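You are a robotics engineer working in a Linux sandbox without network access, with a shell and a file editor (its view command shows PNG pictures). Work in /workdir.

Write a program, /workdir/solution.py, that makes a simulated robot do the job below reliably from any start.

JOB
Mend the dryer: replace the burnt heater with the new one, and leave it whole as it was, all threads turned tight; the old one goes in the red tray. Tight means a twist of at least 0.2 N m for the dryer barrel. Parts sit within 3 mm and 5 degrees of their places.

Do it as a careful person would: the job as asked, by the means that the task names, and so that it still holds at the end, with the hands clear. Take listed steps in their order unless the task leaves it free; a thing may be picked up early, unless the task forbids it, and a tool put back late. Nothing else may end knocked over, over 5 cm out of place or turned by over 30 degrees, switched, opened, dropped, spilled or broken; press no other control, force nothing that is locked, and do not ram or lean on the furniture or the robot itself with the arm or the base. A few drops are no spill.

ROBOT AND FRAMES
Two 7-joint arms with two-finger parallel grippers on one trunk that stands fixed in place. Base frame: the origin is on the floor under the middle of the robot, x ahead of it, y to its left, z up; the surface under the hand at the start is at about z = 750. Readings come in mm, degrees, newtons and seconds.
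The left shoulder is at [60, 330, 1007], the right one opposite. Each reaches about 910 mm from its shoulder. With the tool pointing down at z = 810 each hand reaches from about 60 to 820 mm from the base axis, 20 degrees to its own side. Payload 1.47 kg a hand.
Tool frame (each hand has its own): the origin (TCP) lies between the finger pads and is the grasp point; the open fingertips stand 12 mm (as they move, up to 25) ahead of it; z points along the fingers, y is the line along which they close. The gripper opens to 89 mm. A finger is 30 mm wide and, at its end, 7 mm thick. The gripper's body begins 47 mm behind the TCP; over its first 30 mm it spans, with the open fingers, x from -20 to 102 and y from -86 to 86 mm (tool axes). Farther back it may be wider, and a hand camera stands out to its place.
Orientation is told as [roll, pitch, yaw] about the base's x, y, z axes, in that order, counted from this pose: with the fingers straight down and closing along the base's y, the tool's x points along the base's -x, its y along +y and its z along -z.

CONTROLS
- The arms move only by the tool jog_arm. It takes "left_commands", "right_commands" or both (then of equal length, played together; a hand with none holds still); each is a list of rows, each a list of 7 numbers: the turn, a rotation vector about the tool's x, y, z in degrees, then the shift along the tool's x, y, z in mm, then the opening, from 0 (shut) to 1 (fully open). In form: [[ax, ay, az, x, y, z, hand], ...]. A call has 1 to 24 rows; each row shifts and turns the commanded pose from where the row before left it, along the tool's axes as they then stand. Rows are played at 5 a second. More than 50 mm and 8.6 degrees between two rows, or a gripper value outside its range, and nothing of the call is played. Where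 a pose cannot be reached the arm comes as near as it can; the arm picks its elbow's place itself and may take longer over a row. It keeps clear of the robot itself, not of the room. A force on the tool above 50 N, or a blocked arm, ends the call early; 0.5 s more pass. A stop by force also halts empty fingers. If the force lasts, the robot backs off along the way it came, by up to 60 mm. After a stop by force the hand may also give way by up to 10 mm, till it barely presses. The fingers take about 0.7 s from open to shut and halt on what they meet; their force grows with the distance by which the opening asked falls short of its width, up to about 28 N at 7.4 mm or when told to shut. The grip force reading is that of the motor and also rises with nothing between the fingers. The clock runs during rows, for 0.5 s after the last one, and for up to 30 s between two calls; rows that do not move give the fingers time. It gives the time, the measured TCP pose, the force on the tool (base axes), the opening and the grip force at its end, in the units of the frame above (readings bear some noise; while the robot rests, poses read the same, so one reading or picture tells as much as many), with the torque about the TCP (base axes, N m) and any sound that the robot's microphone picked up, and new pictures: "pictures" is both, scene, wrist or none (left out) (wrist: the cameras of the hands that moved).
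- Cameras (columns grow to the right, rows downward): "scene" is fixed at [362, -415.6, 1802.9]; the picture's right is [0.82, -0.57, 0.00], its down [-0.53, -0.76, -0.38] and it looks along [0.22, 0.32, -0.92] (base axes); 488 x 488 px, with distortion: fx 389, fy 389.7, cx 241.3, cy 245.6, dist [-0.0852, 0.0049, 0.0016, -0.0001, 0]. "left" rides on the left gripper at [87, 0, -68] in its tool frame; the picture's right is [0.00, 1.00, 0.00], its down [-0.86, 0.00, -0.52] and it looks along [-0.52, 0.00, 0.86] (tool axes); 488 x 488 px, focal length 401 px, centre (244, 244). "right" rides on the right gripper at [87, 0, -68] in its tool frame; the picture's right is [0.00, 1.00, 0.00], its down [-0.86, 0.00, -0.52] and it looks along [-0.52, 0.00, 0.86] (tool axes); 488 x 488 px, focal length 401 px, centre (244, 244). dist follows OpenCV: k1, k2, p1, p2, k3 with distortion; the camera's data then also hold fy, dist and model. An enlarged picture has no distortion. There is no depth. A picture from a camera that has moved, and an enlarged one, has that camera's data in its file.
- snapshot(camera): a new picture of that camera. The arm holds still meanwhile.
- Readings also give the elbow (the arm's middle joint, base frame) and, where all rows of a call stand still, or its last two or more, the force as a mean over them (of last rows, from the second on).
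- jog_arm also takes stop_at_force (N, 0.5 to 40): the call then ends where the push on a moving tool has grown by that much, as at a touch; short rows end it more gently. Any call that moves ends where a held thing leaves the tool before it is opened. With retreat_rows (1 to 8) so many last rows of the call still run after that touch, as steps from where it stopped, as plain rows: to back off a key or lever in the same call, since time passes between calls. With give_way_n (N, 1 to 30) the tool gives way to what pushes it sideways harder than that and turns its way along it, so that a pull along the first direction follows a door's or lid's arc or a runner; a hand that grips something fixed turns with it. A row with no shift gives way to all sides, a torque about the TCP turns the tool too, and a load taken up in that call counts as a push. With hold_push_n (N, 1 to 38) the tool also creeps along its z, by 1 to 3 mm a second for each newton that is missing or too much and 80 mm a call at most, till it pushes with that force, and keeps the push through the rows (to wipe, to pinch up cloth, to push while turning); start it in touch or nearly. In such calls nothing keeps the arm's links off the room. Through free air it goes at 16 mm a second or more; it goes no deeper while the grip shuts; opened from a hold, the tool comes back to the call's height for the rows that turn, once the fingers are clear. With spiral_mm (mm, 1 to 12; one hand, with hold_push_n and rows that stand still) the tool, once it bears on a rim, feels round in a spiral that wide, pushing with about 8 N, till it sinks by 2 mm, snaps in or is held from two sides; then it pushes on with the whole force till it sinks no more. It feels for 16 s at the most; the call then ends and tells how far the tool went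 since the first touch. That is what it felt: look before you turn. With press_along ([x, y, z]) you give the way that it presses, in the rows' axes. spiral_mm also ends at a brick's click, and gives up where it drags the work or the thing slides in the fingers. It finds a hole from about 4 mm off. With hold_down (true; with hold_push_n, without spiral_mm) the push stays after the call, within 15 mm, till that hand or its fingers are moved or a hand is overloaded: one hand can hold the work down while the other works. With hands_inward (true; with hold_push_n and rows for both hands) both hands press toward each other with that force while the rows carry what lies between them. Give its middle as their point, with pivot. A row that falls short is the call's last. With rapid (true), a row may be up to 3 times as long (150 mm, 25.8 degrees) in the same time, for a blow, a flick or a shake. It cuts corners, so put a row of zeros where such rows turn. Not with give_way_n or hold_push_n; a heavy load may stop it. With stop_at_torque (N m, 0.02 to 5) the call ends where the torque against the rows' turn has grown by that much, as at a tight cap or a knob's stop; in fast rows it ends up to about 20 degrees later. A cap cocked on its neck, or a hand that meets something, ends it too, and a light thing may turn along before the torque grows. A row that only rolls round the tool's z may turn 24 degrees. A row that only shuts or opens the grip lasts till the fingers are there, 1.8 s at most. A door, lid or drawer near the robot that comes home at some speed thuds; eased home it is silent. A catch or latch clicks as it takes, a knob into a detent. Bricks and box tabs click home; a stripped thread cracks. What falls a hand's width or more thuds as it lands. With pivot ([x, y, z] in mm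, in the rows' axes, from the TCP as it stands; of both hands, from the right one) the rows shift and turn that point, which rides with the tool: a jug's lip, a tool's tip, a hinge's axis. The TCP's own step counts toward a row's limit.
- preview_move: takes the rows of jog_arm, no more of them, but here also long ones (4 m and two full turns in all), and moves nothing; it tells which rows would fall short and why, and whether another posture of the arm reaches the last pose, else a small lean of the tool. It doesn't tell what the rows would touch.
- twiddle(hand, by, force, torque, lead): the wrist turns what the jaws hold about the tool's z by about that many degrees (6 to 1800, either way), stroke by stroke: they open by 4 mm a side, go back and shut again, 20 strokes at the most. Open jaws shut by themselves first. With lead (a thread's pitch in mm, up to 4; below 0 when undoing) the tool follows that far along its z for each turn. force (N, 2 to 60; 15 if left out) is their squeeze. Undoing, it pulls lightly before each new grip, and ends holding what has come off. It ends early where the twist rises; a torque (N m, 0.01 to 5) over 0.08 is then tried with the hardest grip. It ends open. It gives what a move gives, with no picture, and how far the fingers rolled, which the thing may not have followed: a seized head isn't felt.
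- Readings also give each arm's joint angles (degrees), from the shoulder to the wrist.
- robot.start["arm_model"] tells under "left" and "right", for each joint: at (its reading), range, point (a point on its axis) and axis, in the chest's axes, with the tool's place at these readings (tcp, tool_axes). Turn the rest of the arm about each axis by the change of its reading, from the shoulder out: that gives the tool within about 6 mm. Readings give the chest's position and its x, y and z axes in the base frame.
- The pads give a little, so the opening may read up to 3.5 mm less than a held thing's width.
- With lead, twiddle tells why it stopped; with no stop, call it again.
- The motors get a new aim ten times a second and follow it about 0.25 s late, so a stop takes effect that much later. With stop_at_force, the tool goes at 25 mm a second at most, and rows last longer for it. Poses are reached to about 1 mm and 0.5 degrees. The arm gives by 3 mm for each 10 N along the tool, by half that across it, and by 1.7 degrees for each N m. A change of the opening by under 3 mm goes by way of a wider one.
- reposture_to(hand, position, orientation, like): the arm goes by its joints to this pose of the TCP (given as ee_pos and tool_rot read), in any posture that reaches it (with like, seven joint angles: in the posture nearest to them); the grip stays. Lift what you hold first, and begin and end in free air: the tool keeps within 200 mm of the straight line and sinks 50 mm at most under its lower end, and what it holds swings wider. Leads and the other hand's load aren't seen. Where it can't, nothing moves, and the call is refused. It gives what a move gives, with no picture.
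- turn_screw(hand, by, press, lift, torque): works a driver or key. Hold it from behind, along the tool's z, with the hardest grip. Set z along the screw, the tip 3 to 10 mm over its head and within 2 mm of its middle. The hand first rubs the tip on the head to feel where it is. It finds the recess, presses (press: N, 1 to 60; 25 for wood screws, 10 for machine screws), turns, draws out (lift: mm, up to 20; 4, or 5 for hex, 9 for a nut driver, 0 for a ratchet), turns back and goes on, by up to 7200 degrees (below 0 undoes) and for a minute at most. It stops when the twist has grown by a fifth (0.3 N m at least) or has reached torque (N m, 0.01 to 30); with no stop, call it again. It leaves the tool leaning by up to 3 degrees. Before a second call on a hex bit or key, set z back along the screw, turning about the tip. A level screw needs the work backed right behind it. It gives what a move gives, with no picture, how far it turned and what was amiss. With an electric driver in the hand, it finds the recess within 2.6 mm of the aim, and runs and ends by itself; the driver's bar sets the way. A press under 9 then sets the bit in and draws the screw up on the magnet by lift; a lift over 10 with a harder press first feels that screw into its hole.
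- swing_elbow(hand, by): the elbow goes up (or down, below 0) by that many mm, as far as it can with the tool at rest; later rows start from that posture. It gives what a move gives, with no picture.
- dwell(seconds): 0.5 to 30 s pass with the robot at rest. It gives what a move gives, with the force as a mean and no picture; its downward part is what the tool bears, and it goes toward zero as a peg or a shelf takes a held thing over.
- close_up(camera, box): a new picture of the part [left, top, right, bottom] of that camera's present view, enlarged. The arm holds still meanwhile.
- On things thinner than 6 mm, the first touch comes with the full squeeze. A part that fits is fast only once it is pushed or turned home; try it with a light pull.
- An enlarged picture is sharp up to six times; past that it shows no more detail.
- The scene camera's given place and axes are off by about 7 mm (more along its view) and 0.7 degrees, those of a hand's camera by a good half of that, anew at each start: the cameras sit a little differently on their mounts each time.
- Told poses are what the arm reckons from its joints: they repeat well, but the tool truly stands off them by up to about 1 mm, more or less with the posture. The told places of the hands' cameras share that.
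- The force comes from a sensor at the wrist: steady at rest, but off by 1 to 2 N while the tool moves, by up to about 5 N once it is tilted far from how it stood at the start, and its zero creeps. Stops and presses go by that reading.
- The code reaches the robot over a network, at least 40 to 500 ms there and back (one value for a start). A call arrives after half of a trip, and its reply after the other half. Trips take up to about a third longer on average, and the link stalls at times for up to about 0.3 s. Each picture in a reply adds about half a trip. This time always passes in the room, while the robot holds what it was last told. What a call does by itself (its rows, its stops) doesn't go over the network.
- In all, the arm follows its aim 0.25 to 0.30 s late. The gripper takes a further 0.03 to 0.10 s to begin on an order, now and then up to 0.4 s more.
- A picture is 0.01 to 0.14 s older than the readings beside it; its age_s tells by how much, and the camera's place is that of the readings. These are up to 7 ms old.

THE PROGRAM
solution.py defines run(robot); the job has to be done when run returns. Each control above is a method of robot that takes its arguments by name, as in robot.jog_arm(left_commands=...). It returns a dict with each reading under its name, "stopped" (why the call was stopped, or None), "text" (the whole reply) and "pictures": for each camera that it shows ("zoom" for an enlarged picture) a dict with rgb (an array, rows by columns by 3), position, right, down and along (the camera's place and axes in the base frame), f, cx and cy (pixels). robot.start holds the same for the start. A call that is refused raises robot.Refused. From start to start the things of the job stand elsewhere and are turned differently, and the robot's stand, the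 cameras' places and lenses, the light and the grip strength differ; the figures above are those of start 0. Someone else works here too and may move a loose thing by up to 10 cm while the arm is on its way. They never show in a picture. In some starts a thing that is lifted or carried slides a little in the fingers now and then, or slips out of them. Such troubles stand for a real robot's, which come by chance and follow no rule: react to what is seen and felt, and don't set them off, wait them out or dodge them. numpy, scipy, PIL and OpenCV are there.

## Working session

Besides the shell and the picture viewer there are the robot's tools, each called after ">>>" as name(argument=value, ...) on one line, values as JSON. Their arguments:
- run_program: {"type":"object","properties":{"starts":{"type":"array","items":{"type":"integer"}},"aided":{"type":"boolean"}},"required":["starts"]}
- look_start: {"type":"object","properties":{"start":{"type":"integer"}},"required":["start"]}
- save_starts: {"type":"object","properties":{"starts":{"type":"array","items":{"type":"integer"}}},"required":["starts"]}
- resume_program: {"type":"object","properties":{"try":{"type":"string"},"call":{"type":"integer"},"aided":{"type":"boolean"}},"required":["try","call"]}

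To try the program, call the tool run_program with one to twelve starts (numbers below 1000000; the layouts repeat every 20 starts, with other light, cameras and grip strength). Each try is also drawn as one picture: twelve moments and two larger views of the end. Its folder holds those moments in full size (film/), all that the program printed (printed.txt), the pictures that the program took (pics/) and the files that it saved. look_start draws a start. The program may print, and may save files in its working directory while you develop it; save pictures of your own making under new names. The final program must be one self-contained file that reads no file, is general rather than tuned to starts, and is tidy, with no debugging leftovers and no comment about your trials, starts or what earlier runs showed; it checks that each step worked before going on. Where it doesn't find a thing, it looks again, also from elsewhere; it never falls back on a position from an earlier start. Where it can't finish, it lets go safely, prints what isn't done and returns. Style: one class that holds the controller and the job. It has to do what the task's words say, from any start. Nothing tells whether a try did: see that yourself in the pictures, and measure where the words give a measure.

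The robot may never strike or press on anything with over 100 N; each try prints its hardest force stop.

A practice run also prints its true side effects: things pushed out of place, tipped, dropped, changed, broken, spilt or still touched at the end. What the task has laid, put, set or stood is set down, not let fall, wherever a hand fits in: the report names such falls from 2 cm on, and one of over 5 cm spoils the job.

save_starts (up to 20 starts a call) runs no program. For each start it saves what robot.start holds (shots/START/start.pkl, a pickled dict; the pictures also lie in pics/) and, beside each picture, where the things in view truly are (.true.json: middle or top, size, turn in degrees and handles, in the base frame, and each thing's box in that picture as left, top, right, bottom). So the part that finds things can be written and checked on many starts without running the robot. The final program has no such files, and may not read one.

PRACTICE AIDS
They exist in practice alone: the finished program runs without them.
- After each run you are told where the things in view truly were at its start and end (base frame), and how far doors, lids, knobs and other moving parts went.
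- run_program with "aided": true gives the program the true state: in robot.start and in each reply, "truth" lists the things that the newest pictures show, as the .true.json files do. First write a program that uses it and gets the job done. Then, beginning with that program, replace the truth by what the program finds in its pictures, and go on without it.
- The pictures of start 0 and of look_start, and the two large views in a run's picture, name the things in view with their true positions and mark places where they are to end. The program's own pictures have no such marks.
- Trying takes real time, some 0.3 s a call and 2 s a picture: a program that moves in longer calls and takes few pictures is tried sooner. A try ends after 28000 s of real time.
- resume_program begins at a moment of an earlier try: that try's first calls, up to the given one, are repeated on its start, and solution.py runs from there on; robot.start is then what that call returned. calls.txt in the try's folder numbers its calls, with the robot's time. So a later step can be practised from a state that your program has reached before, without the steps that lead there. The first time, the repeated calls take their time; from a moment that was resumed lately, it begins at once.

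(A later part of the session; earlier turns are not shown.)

```bash
cd /workdir/dev; ls -la; cat build.sh; wc -l vis.py job.py hook.py; cat vis.py
```

```text
total 220
drwxr-xr-x 2 agent agent  4096 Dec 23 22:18 .
drwxr-xr-x 7 agent agent  4096 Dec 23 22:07 ..
-rwxr-xr-x 1 agent agent   194 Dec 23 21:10 build.sh
-rw-r--r-- 1 agent agent  5819 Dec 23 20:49 cal.pkl
-rw-r--r-- 1 agent agent  1683 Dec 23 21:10 dt.py
-rw-r--r-- 1 agent agent  4257 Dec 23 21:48 hook.py
-rw-r--r-- 1 agent agent  4257 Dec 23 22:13 hook_v1.py
-rw-r--r-- 1 agent agent 35285 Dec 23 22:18 job.py
-rw-r--r-- 1 agent agent 28741 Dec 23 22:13 job_v1.py
-rw-r--r-- 1 agent agent  1125 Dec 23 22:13 lv.py
-rw-r--r-- 1 agent agent  3757 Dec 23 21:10 shp.py
-rw-r--r-- 1 agent agent   847 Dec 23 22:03 sl.py
-rw-r--r-- 1 agent agent   655 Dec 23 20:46 t1.py
-rw-r--r-- 1 agent agent   419 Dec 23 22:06 t10.py
-rw-r--r-- 1 agent agent  1324 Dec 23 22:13 t11.py
-rw-r--r-- 1 agent agent  1096 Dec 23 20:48 t2.py
-rw-r--r-- 1 agent agent  1913 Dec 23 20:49 t3.py
-rw-r--r-- 1 agent agent  2362 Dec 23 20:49 t4.py
-rw-r--r-- 1 agent agent  3261 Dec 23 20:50 t5.py
-rw-r--r-- 1 agent agent  1421 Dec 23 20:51 t6.py
-rw-r--r-- 1 agent agent  2666 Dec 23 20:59 t7.py
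-rw-r--r-- 1 agent agent  1681 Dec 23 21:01 t7b.py
-rw-r--r-- 1 agent agent   698 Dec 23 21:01 t8.py
-rw-r--r-- 1 agent agent  1140 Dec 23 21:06 t9.py
-rw-r--r-- 1 agent agent 26433 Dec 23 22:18 vis.py
-rw-r--r-- 1 agent agent 21585 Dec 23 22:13 vis_v1.py
#!/bin/bash
cd /workdir/dev; cat vis.py job.py "$@" > ../solution.py; python -c "import ast;ast.parse(open('/workdir/solution.py').read())"; python -m pyflakes ../solution.py 2>/dev/null | head
  527 vis.py
  674 job.py
   67 hook.py
 1268 total
import cv2
import numpy as np
from scipy.spatial.transform import Rotation
from types import SimpleNamespace

DESK = 750.0
SIZE = 488
OPEN = 89.0
REACHES = (2.0, 1.5, 1.0, 0.6, 0.4, 0.3)


# ---------------------------------------------------------------- geometry

def pose(position=(0, 0, 0), turn=(0, 0, 0)):
    """4 x 4 pose from a position (mm) and a rotation vector (degrees)."""
    matrix = np.eye(4)
    matrix[:3, :3] = Rotation.from_rotvec(turn, degrees=True).as_matrix()
    matrix[:3, 3] = position
    return matrix


def upright(position, yaw=0.0):
    return pose(position, (0, 0, yaw))


def shifted(matrix, by):
    return pose(by) @ matrix


def apply(matrix, points):
    return np.asarray(points, float) @ matrix[:3, :3].T + matrix[:3, 3]


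def turn_of(matrix):
    return Rotation.from_matrix(matrix[:3, :3]).as_rotvec(degrees=True)


def yaw_of(matrix):
    return np.degrees(np.arctan2(matrix[1, 0] - matrix[0, 1], matrix[0, 0] + matrix[1, 1]))


def tilt_of(matrix):
    return np.degrees(np.arccos(np.clip(matrix[2, 2], -1, 1)))


def wrap(angle, period):
    return (angle + period / 2) % period - period / 2


def apart(first, second):
    """Level distance between two poses."""
    return np.linalg.norm(first[:2, 3] - second[:2, 3])


def unit(vectors):
    return vectors / np.maximum(np.linalg.norm(vectors, axis=-1, keepdims=True), 1e-9)


def polar(radius, degrees, z):
    angle = np.radians(degrees)
    return np.stack(np.broadcast_arrays(radius * np.cos(angle), radius * np.sin(angle), z), -1)


# ------------------------------------------------------------------ vision

def make_shape(name, profile=(), rings=(), edges=(), ridges=(), period=None, bare=(), key=None, **facts):
    """A thing as the cameras see it; z runs up its axis from its foot.

    profile: (r, z) of its outside as a solid of revolution; rings: (r, z) of
    circular edges; edges: straight edges; ridges: thin bright lines; period:
    the turn after which it looks the same (None if round); bare: profile
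    segments that hide things but have no clean outline; key: the shape of its
    top, which looks much the same when it leans.
    """
    return SimpleNamespace(name=name, profile=np.array(profile, float).reshape(-1, 2), rings=rings,
                           edges=edges, ridges=ridges, period=period, bare=bare, key=key,
                           radius=max([r for r, _ in [*profile, *rings]], default=90.0),
                           height=max([z for _, z in [*profile, *rings]] + [end[2] for _, end in [*edges, *ridges]]),
                           **facts)


def hull(shape, where, margin=0.0):
    """Points on the two rims of a cylinder round a shape."""
    rims = [polar(shape.radius + margin, np.arange(0, 360, 20), z) for z in (-margin / 2, shape.height + margin / 2)]
    return apply(where, np.concatenate(rims))


def middle_of(shape, where):
    return apply(where, (0, 0, shape.height / 2))


def lying(shape):
    """The pose of a part that lies on its side on the desk."""
    shoulder = shape.profile[shape.profile[:, 1] > shape.height / 2, 0].max()
    return pose((0, 0, DESK + shape.radius), (0, 90 + np.degrees((shape.radius - shoulder) / shape.height), 0))


def lies(where):
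    return tilt_of(where) > 45


def told_camera(picture):
    axes = np.column_stack([picture["right"], picture["down"], picture["along"]])
    return pose(picture["position"], turn_of(axes))


def make_view(picture, mount, hand, opening):
    """A hand camera's picture with all that is needed to project into it."""
    told = told_camera(picture)
    rgb = cv2.GaussianBlur(np.asarray(picture["rgb"], np.float32), (0, 0), 1.0)
    rgb *= 110.0 / max(np.percentile(rgb, 80), 20.0)
    return SimpleNamespace(rgb=rgb, told=told, camera=told @ mount, hand=hand, opening=opening, blockers=[],
                           f=picture["f"], centre=np.array([picture["cx"], picture["cy"]]) - 0.5)


def project(view, points, camera=None):
    """Pixels and depths of base-frame points."""
    camera = view.camera if camera is None else camera
    local = (points - camera[:3, 3]) @ camera[:3, :3]
    depth = np.maximum(local[..., 2], 1.0)
    return view.centre + view.f * local[..., :2] / depth[..., None], depth


def onto_plane(view, pixels, z):
    """Where the rays through these pixels meet the level plane at height z."""
    flat = (np.asarray(pixels, float) - view.centre) / view.f
    rays = np.concatenate([flat, np.ones_like(flat[..., :1])], -1) @ view.camera[:3, :3].T
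    return view.camera[:3, 3] + rays * ((z - view.camera[2, 3]) / rays[..., 2:])


def inside_solid(shape, points):
    if not len(shape.profile):
        return np.zeros(points.shape[:-1], bool)
    radius = np.interp(points[..., 2], shape.profile[:, 1], shape.profile[:, 0], left=0, right=0)
    return np.hypot(points[..., 0], points[..., 1]) < radius - 0.1


def in_sight(view, points):
    """Which points lie in the picture and not behind the fingers or a blocker."""
    pixels, depth = project(view, points)
    seen = (depth > 20) & np.all((pixels > 4) & (pixels < SIZE - 5), -1)
    eye = view.camera[:3, 3]
    reach = np.minimum(np.linalg.norm(points - eye, axis=1), 220.0)[:, None] * np.linspace(0.3, 1, 40)
    rays = eye + unit(points - eye)[:, None] * reach[..., None]
    for shape, where in view.blockers:
        seen &= ~inside_solid(shape, apply(np.linalg.inv(where), rays) * [0.97, 0.97, 1]).any(1)
    local = apply(np.linalg.inv(view.hand), rays)
    side = np.abs(local[..., 1]) - view.opening / 2
    tips = 14 + 13 * np.sqrt(max(0.0, 1 - (view.opening / OPEN) ** 2))
    finger = (np.abs(local[..., 0]) < 17) & (side > -1.5) & (side < 30) & (local[..., 2] > -tips)
    return seen & ~finger.any(1)


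def outline(view, shape, where, spacing):
    """Visible points of a shape's edges.

    Gives their places and tangents in the shape's frame, which of them are
    ridges, and the share of the outline that nothing else hides.
    """
    eye = apply(np.linalg.inv(where), view.camera[:3, 3])
    lines = [(a, b, False) for a, b in shape.edges] + [(a, b, True) for a, b in shape.ridges]
    for index, ((r0, z0), (r1, z1)) in enumerate(zip(shape.profile, shape.profile[1:])):
        if z1 - z0 > 2 and index not in shape.bare:
            cosine = (r0 + (r1 - r0) * (eye[2] - z0) / (z1 - z0)) / max(np.hypot(*eye[:2]), 1e-6)
            for side in (-1, 1) if abs(cosine) < 1 else ():
                angle = np.degrees(np.arctan2(eye[1], eye[0]) + side * np.arccos(cosine))
                lines.append((polar(r0, angle, z0), polar(r1, angle, z1), False))
    points, tangents, ridge = [], [], []
    for start, end, flag in lines:
        span = np.subtract(end, start)
        count = max(1, round(np.linalg.norm(span) / spacing))
        points.append(start + span * (np.arange(count)[:, None] + 0.5) / count)
        tangents.append(np.tile(unit(span), (count, 1)))
        ridge += [flag] * count
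    for radius, z in shape.rings:
        angles = np.linspace(0, 360, round(2 * np.pi * radius / spacing), endpoint=False)
        points.append(polar(radius, angles, z))
        tangents.append(polar(1.0, angles + 90, 0.0))
        ridge += [False] * len(angles)
    points, tangents, ridge = np.concatenate(points), np.concatenate(tangents), np.array(ridge)
    rays = points[:, None] + unit(eye - points)[:, None] * np.geomspace(1.0, 130.0, 24)[:, None]
    facing = ~inside_solid(shape, rays).any(1)
    seen = facing & in_sight(view, apply(where, points))
    return points[seen], tangents[seen], ridge[seen], seen.sum() / max(facing.sum(), 1)


def image_lines(view, where, points, tangents):
    """Pixels, unit normals and pixels per mm of outline points."""
    pixels, depth = project(view, apply(where, points))
    along = unit(project(view, apply(where, points + 0.1 * tangents))[0] - pixels)
    return pixels, along[:, ::-1] * [1, -1], view.f / depth


def sample(image, pixels):
    grid = np.asarray(pixels, np.float32)
    return cv2.remap(image, grid[..., 0], grid[..., 1], cv2.INTER_LINEAR, borderMode=cv2.BORDER_REPLICATE)


def find_edges(view, pixels, normals, ridge, scale, reach):
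    """For each point, the offset (px) along its normal of the likeliest edge, and that edge's strength."""
    sigma = np.maximum(reach * scale, 1.2)[:, None]
    half = int(min(2.5 * sigma.max(), 60)) + 6
    steps = np.arange(-half, half + 1, dtype=float)
    strip = pixels[:, None] + normals[:, None] * steps[:, None]
    sideways = (normals[:, ::-1] * [1, -1])[:, None] * 1.5
    colour = sum(sample(view.rgb, strip + k * sideways) for k in (-1, 0, 1)) / 3
    response = np.linalg.norm(np.gradient(colour, axis=1), axis=2)
    if ridge.any():
        blue = colour[ridge, :, 2]
        width = max(0.5 * np.median(scale), 0.7)
        blue = cv2.GaussianBlur(blue, (2 * int(3 * width) + 1, 1), width)
        response[ridge] = np.maximum(-np.gradient(np.gradient(blue, axis=1), axis=1), 0) * 3 * width
    before, middle, after = response[:, :-2], response[:, 1:-1], response[:, 2:]
    strength = middle ** 2 / (middle ** 2 + 3.0 ** 2) * ((middle >= before) & (middle > after))
    merit = strength * middle ** 0.3 * np.exp(-0.5 * (steps[1:-1] / sigma) ** 2)
    best = np.arange(len(pixels)), merit.argmax(1)
    bend = np.minimum(before[best] - 2 * middle[best] + after[best], -1e-6)
    return steps[1:-1][best[1]] + np.clip(0.5 * (before[best] - after[best]) / bend, -1, 1), strength[best]


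def moved(where, change, pivot=0.0):
    """The pose shifted by change[:3] and turned by change[3:] (base axes) about a point on its axis."""
    point = apply(where, (0, 0, pivot))
    return pose(point + change[:3], change[3:]) @ pose(-point) @ where


def fit(views, shape, where, freedom, reaches=REACHES, visible=0.8, mount=None):
    """Draw a shape's pose onto the edges in the views.

    freedom: how far each of x, y, z (mm) and the turns about them (degrees) may
    be off. With a mount, the camera's seat on the hand is fitted as well.
    Returns shape, pose, support (share of the outline that lies on edges) and mount.
    """
    spread = np.concatenate([freedom, [3, 3, 3, 0.4, 0.4, 0.4] if mount is not None else np.zeros(6)])
    free = np.flatnonzero(spread)
    state = np.zeros(12)

    def camera(view, values):
        return view.camera if mount is None else view.told @ mount @ pose(values[6:9], values[9:])

    for reach in reaches:
        now, matches, shares = moved(where, state[:6]), [], []
        for view in views:
            seen = SimpleNamespace(**{**vars(view), "camera": camera(view, state)})
            points, tangents, ridge, share = outline(seen, shape, now, 1.5)
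            shares.append(share)
            if len(points):
                pixels, normals, scale = image_lines(seen, now, points, tangents)
                offset, strength = find_edges(seen, pixels, normals, ridge, scale, reach)
                matches.append((view, points, pixels + normals * offset[:, None], normals, scale, strength))
        if sum(len(match[1]) for match in matches) < 20:
            return SimpleNamespace(shape=shape, pose=where, support=0.0, mount=mount)

        def misses(values):
            at = moved(where, values[:6])
            return np.concatenate([((project(view, apply(at, points), camera(view, values))[0] - edge) * normals).sum(1) / scale
                                   for view, points, edge, normals, scale, _ in matches])

        strength = np.concatenate([match[5] for match in matches])
        pixel = 1 / np.concatenate([match[4] for match in matches])
        for _ in range(3):
            miss = misses(state)
            slope = np.column_stack([(misses(state + 0.01 * np.eye(12)[k]) - miss) / 0.01 for k in free])
            weight = 6.0 * strength / (1 + (miss / np.maximum(0.7 * reach, 0.5 * pixel)) ** 2) ** 2
            prior = 1 / spread[free] ** 2
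            state[free] -= np.linalg.solve(slope.T @ (slope * weight[:, None]) + np.diag(prior),
                                           slope.T @ (weight * miss) + prior * state[free])
    support = np.mean(strength * (np.abs(misses(state)) < np.maximum(0.4, pixel))) * min(1.0, np.mean(shares) / visible)
    return SimpleNamespace(shape=shape, pose=moved(where, state[:6]), support=float(support),
                           mount=None if mount is None else mount @ pose(state[6:9], state[9:]))


def direction_field(view, blur):
    """Edge directions as doubled-angle vectors; their length nears 1 on any clear edge."""
    gx, gy = (cv2.Sobel(view.rgb, cv2.CV_32F, *order) / 8 for order in ((1, 0), (0, 1)))
    xx, yy, xy = (cv2.GaussianBlur(product.sum(2), (0, 0), 0.8) for product in (gx * gx, gy * gy, gx * gy))
    field = np.dstack([xx - yy, 2 * xy]) / (xx + yy + 4.0 ** 2)[..., None]
    return cv2.GaussianBlur(field, (0, 0), blur)


def edge_scores(view, field, shape, where, poses, spacing=3.0):
    """How well each of the poses, all near `where`, lays the shape's outline on edges."""
    points, tangents = outline(view, shape, where, spacing)[:2]
    if len(points) < 20:
        return np.zeros(len(poses))
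    normals = image_lines(view, where, points, tangents)[1]
    doubled = np.column_stack([normals[:, 0] ** 2 - normals[:, 1] ** 2, 2 * normals[:, 0] * normals[:, 1]])
    pixels = project(view, np.einsum("kij,nj->kni", poses[:, :3, :3], points) + poses[:, None, :3, 3])[0]
    return (sample(field, pixels) * doubled).sum((1, 2)) / np.sqrt(len(points)) * np.sqrt(spacing)


def sweep(view, shape, around, span, count, turns=(0.0,), grain=1.2):
    """The likeliest poses of a shape moved level by up to `span` mm from `around` and turned by `turns`."""
    scale = view.f / max(project(view, middle_of(shape, around))[1], 100.0)
    step = max(grain / scale, grain / 1.5)
    field = direction_field(view, 0.65 * step * scale)
    blocks = int(np.ceil(span / (12 * step)))
    width = 2.0 * span / blocks
    ticks = np.arange(-width / 2, width / 2, step)
    grid = np.stack(np.meshgrid(ticks, ticks, [0.0]), -1).reshape(-1, 3)
    found = []
    for i, j in np.ndindex(blocks, blocks):
        block = shifted(around, [(i + 0.5) * width - span, (j + 0.5) * width - span, 0])
        pixel = project(view, middle_of(shape, block))[0]
        for turn in turns if blocks == 1 or np.all(np.abs(pixel - SIZE / 2) < 0.55 * SIZE) else ():
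            where = moved(block, np.array([0, 0, 0, 0, 0, turn]), shape.height / 2)
            poses = np.repeat(where[None], len(grid), 0)
            poses[:, :3, 3] += grid
            scores = edge_scores(view, field, shape, where, poses)
            found.append((scores.max(), poses[scores.argmax()]))
    best = []
    for _, where in sorted(found, key=lambda item: -item[0]):
        if len(best) < count and all(np.abs(where - other).max() > 3 * step for other in best):
            best.append(where)
    return best


def best_of(view, shape, poses, count=1):
    """Of these poses, those whose outline lies best on edges."""
    scale = view.f / max(project(view, poses[0][:3, 3])[1], 100.0)
    field = direction_field(view, max(0.7 * scale, 0.8))
    return sorted(poses, key=lambda where: -edge_scores(view, field, shape, where, where[None])[0])[:count]


def steps_of(period, step):
    return np.arange(0, period, step) - period / 2 if period else (0.0,)


def likeliest(fits):
    return max(fits, key=lambda found: found.support, default=SimpleNamespace(pose=np.eye(4), support=0.0))


def best_fit(view, shape, starts, freedom, reaches=REACHES, visible=0.8):
    return likeliest(fit([view], shape, where, freedom, reaches, visible) for where in starts)


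def best_spin(view, shape, where):
    """The pose, turned about its own axis to where the shape fits best."""
    return best_of(view, shape, [where @ upright((0, 0, 0), turn) for turn in steps_of(shape.period, 4)])[0]


def find_standing(view, shape, guess, span):
    """Fit a shape that stands upright within `span` mm of the guess."""
    around = upright(guess[:3, 3], yaw_of(guess))
    if shape.period == 180:
        starts = [best_spin(view, shape, where) for where in sweep(view, shape.key, around, span, 3)]
    else:
        starts = sweep(view, shape.key if shape.ridges else shape, around, span, 3, steps_of(shape.period, 6))
    return best_fit(view, shape, starts, [3, 3, 2, 0, 0, 4 if shape.period else 0])


def find_leaning(view, shape, guess, span):
    """Fit a part that stands near the guess, perhaps with one side on something."""
    key, spin = shape.key, 4 if shape.period else 0
    around = upright(apply(guess, (0, 0, shape.height)) - (0, 0, shape.height), yaw_of(guess))
    tops = sweep(view, key, around, span, 3, steps_of(key.period, 6))
    top = best_fit(view, key, tops, [3, 3, 3, 0, 0, spin if key.period else 0], (1.0, 0.6, 0.4))
    if not top.support:
        return top
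    top = top.pose if key.period else best_spin(view, shape, top.pose)
    ray = unit(apply(top, (0, 0, shape.height)) - view.camera[:3, 3])
    leans = [(a, b) for a in range(-21, 22, 3) for b in range(-21, 22, 3) if np.hypot(a, b) < 22]
    poses = [moved(top, np.array([*(ray * depth), a, b, 0]), shape.height) for a, b in leans for depth in (-4, 0, 4)]
    starts = best_of(view, shape, poses, 5) + [shifted(top, ray * depth) for depth in (-4, 0, 4)]
    freedom, reaches = [3, 3, 4, 5, 5, spin], (1.5, 1.0, 1.0, 0.6, 0.4, 0.3)
    found = best_fit(view, shape, starts + sweep(view, shape, guess, span, 2), freedom, reaches)
    return likeliest([found, fit([view], shape, best_spin(view, shape, found.pose), freedom, reaches)])


def find_lying(view, shape, guess, span):
    """Fit a part that lies on its side near the guess, with either end foremost."""
    starts = []
    for spin in steps_of(shape.period, 15):
        for end in (0, 180):
            starts += sweep(view, shape, guess @ upright((0, 0, 0), spin), span, 2, end + np.arange(-12, 13, 6))
    return best_fit(view, shape, best_of(view, shape, starts, 5) if starts else [], [3, 3, 3, 4, 4, 5])


def find_near(view, shape, guess, span, loose):
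    """Fit a shape near the guess; a loose part may lean, or stand on something low."""
    if lies(guess):
        return find_lying(view, shape, guess, span)
    found = find_standing(view, shape, guess, span)
    if loose and (found.support < 0.75 or shape.ridges):
        leaning = find_leaning(view, shape, guess, span)
        if leaning.support > found.support + 0.03:
            return leaning
    return found


def find_held(view, shape, guess):
    """Fit a part in the fingers, where it may have slid along them or swung about the pads."""
    scale = view.f / project(view, guess[:3, 3])[1]
    field = direction_field(view, max(0.7 * scale, 0.8))
    in_hand, found = np.linalg.inv(view.hand) @ guess, []
    for swing in range(-15, 16, 3):
        for slide in range(-6, 42, 6):
            around = view.hand @ pose((0, 0, -slide)) @ pose(turn=(0, swing, 0)) @ in_hand
            offsets = np.stack(np.meshgrid(np.arange(-5, 5.1), [-1, 0, 1], np.arange(-3, 3.0)), -1).reshape(-1, 3)
            poses = np.repeat(around[None], len(offsets), 0)
            poses[:, :3, 3] += offsets @ view.hand[:3, :3].T
            scores = edge_scores(view, field, shape, around, poses)
            found.append((scores.max(), poses[scores.argmax()]))
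    starts = [guess] + [where for _, where in sorted(found, key=lambda item: -item[0])[:3]]
    if shape.period == 60:
        starts += [best_spin(view, shape, where) for where in starts[:2]]
    return best_fit(view, shape, starts, [3, 3, 3, 3, 3, 3 if shape.period == 60 else 0], (1.0, 0.8, 0.6, 0.4, 0.3), 0.3)


def colour_maps(view):
    """How red and how coppery each pixel is, both from 0 to about 1."""
    red, green, blue = np.moveaxis(view.rgb, 2, 0)
    total = red + green + blue + 30
    return (red - 2 * green + blue) / total, np.minimum(red - green, 3 * (green - blue) - (red - green) / 2) / total


def copper_spots(view, count):
    """Desk positions of the most coppery spots of a heater's size."""
    scale = view.f / (view.camera[2, 3] - DESK) * 0.85
    copper = colour_maps(view)[1]
    busy = np.linalg.norm(direction_field(view, 0.5), axis=2)
    spots = cv2.GaussianBlur(np.maximum(copper - np.median(copper), 0) * busy, (0, 0), 9 * scale)
    places = []
    for _ in range(count):
        pixel = cv2.minMaxLoc(spots)[3]
        places.append(onto_plane(view, pixel, DESK + 30) - [0, 0, 30])
        cv2.circle(spots, pixel, int(45 * scale), -1.0, -1)
    return places


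def find_tray(view):
    """Fit the tray to the red patches that are most nearly of its size."""
    mask = cv2.morphologyEx((colour_maps(view)[0] > 0.16).astype(np.uint8), cv2.MORPH_OPEN, np.ones((3, 3)))
    patches = []
    for contour in cv2.findContours(mask, cv2.RETR_EXTERNAL, cv2.CHAIN_APPROX_NONE)[0]:
        corners = onto_plane(view, contour[:, 0], DESK + 22)[:, :2].astype(np.float32)
        centre, (length, width), angle = cv2.minAreaRect(corners)
        if length < width:
            length, width, angle = width, length, angle + 90
        if width > 50:
            patches.append((abs(length - 142) + abs(width - 114), upright([*centre, DESK], angle)))
    starts = [where for _, where in sorted(patches, key=lambda item: item[0])[:2]]
    return best_fit(view, TRAY, starts, [5, 5, 0, 0, 0, 5], (5, 4, 3, 2, 1, 0.6))


def rough_poses(view, shape, attitude):
    """The likeliest places of a part in a wide view, given its height and whether it stands or lies."""
    def placed(point):
        return shifted(attitude, (point - middle_of(shape, attitude)) * [1, 1, 0])

    turns = np.arange(0, 360, 10) if lies(attitude) else steps_of(shape.period if shape.period == 60 else None, 10)
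    if shape is not HEATER:
        centre = onto_plane(view, view.centre + (0, -40), attitude[2, 3])
        return sweep(view, shape, placed(centre), 320, 5, turns, 2.2)
    if lies(attitude):
        return [where for spot in copper_spots(view, 3) for where in sweep(view, shape, placed(spot), 24, 2, turns)]
    return [placed(spot) for spot in copper_spots(view, 5)]


def flange_is_down(view, seat):
    """Whether the burnt heater's dark flange lies on the light neck of the dryer."""
    toward = view.camera[:3, 3] - seat
    angles = np.degrees(np.arctan2(toward[1], toward[0])) + np.arange(-30, 31, 5)
    flange, neck = (sample(view.rgb, project(view, seat + polar(r, angles, z))[0][None]).mean()
                    for r, z in ((23.5, 2.5), (24.5, -5)))
    return flange < 0.42 * neck


def clutter(view, spots, radius):
    """For each desk spot, the share of the disc round it that is not plain, visible desk."""
    light = np.log(view.rgb + 5)
    change = light - np.median(light[SIZE // 8:SIZE * 5 // 8].reshape(-1, 3), 0)
    tint = np.ptp(change, axis=2)
    foreign = (tint > 0.35) | (np.abs(change.mean(2)) > 0.7) | (np.linalg.norm(direction_field(view, 1.0), axis=2) > 0.45)
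    disc = np.concatenate([polar(r, np.linspace(0, 360, int(r), endpoint=False), 0) for r in np.arange(4, radius, 4)])
    shares = []
    for spot in spots:
        points = spot + disc
        seen = in_sight(view, points[::7]).all()
        shares.append(sample(foreign.astype(np.float32), project(view, points)[0][None]).mean() if seen else 1.0)
    return np.array(shares)


def closed(corners):
    return list(zip(corners, np.roll(corners, -1, 0)))


def rim(half_length, half_width, z, corner=15):
    """The straight sides of a rectangle with round corners."""
    return ([((corner - half_length, s * half_width, z), (half_length - corner, s * half_width, z)) for s in (-1, 1)]
            + [((s * half_length, corner - half_width, z), (s * half_length, half_width - corner, z)) for s in (-1, 1)])


def bars(z):
    return [((-9, 4.6 * bar + side, z), (9, 4.6 * bar + side, z)) for bar in range(-2, 3) for side in (-1.07, 1.07)]


def top_rings(*rings):
    return make_shape("top", rings=rings)


# A part's facts: the height of its foot on the dryer, how far above its foot it is held, and its width there.
BARREL = make_shape("barrel", [(28.6, 0), (28.6, 82), (27.7, 82.01), (27.7, 95.5), (21.05, 116)],
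                    rings=[(28.55, 0), (28.55, 82.2), (21.05, 116), (17.9, 116)],
                    key=top_rings((21.05, 116), (17.9, 116)), seat=DESK + 54, hold=76, width=57)
# The heat shield with the grille on it, the same without, and the grille alone.
SHIELD = make_shape("heat shield", [(23.6, 0), (23.6, 54.6), (23.4, 54.61), (23.4, 64.7)],
                    rings=[(23.6, 0), (23.5, 54.6), (23.4, 64.7), (17, 64.7)], edges=bars(65), period=180,
                    key=top_rings((23.4, 64.7), (17, 64.7)), seat=DESK + 67, hold=29, width=47)
TUBE = make_shape("heat shield", [(23.6, 0), (23.6, 54.8)], rings=[(23.6, 0), (23.6, 54.8), (20.6, 54.8)],
                  key=top_rings((23.6, 54.8), (20.6, 54.8)), seat=DESK + 67, hold=29, width=47)
GRILLE = make_shape("grille", [(20.2, 0), (20.2, 5.8), (23.4, 5.81), (23.4, 15.9)],
                    rings=[(23.4, 5.8), (23.4, 15.9), (17, 15.9)], edges=bars(16.2), period=180, bare=(0,),
                    key=top_rings((23.4, 15.9), (17, 15.9)), seat=DESK + 116, hold=30, width=47)
STAR = [(polar(3, a, 48), polar(18.5, a, 48)) for a in range(0, 360, 60)]
FINS = [(polar(19, a, 12), polar(19, a, 47)) for a in range(0, 360, 60)]
HEATER = make_shape("new heater", [(23.5, 0), (23.5, 3), (19.8, 3.01), (19.8, 10), (18, 10.01), (18, 47.9)],
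                    rings=[(23.5, 0), (23.5, 3), (19.8, 3), (19.8, 10)], ridges=STAR + FINS, period=60, bare=(2, 4),
                    key=make_shape("top", ridges=STAR, period=60), seat=DESK + 64, hold=37, width=38)
BURNT = make_shape("burnt heater", HEATER.profile, rings=[(23.5, 0)], edges=STAR + FINS, period=60, bare=(2, 4),
                   key=make_shape("top", edges=STAR, period=60), seat=DESK + 64, hold=37, width=38)
BODY = make_shape("dryer body", [(33, -45), (33, -17), (24.5, -10), (24.5, -0.01), (9, 0), (9, 12), (7, 14)],
                  rings=[(9, 12), (7, 14)], period=36, bare=(0, 1, 2, 5), seat=DESK + 64,
                  edges=[edge for a in range(0, 360, 36)
                         for edge in closed(polar(16, a, 0) + polar(3.6, np.arange(0, 360, 30), 0))])
TRAY = make_shape("red tray", edges=rim(70, 55, 30) + rim(67, 52, 30), period=180)
JIG = make_shape("jig", edges=closed([(-60, -60, 8), (150, -60, 8), (150, 60, 8), (-60, 60, 8)]), period=360)
```

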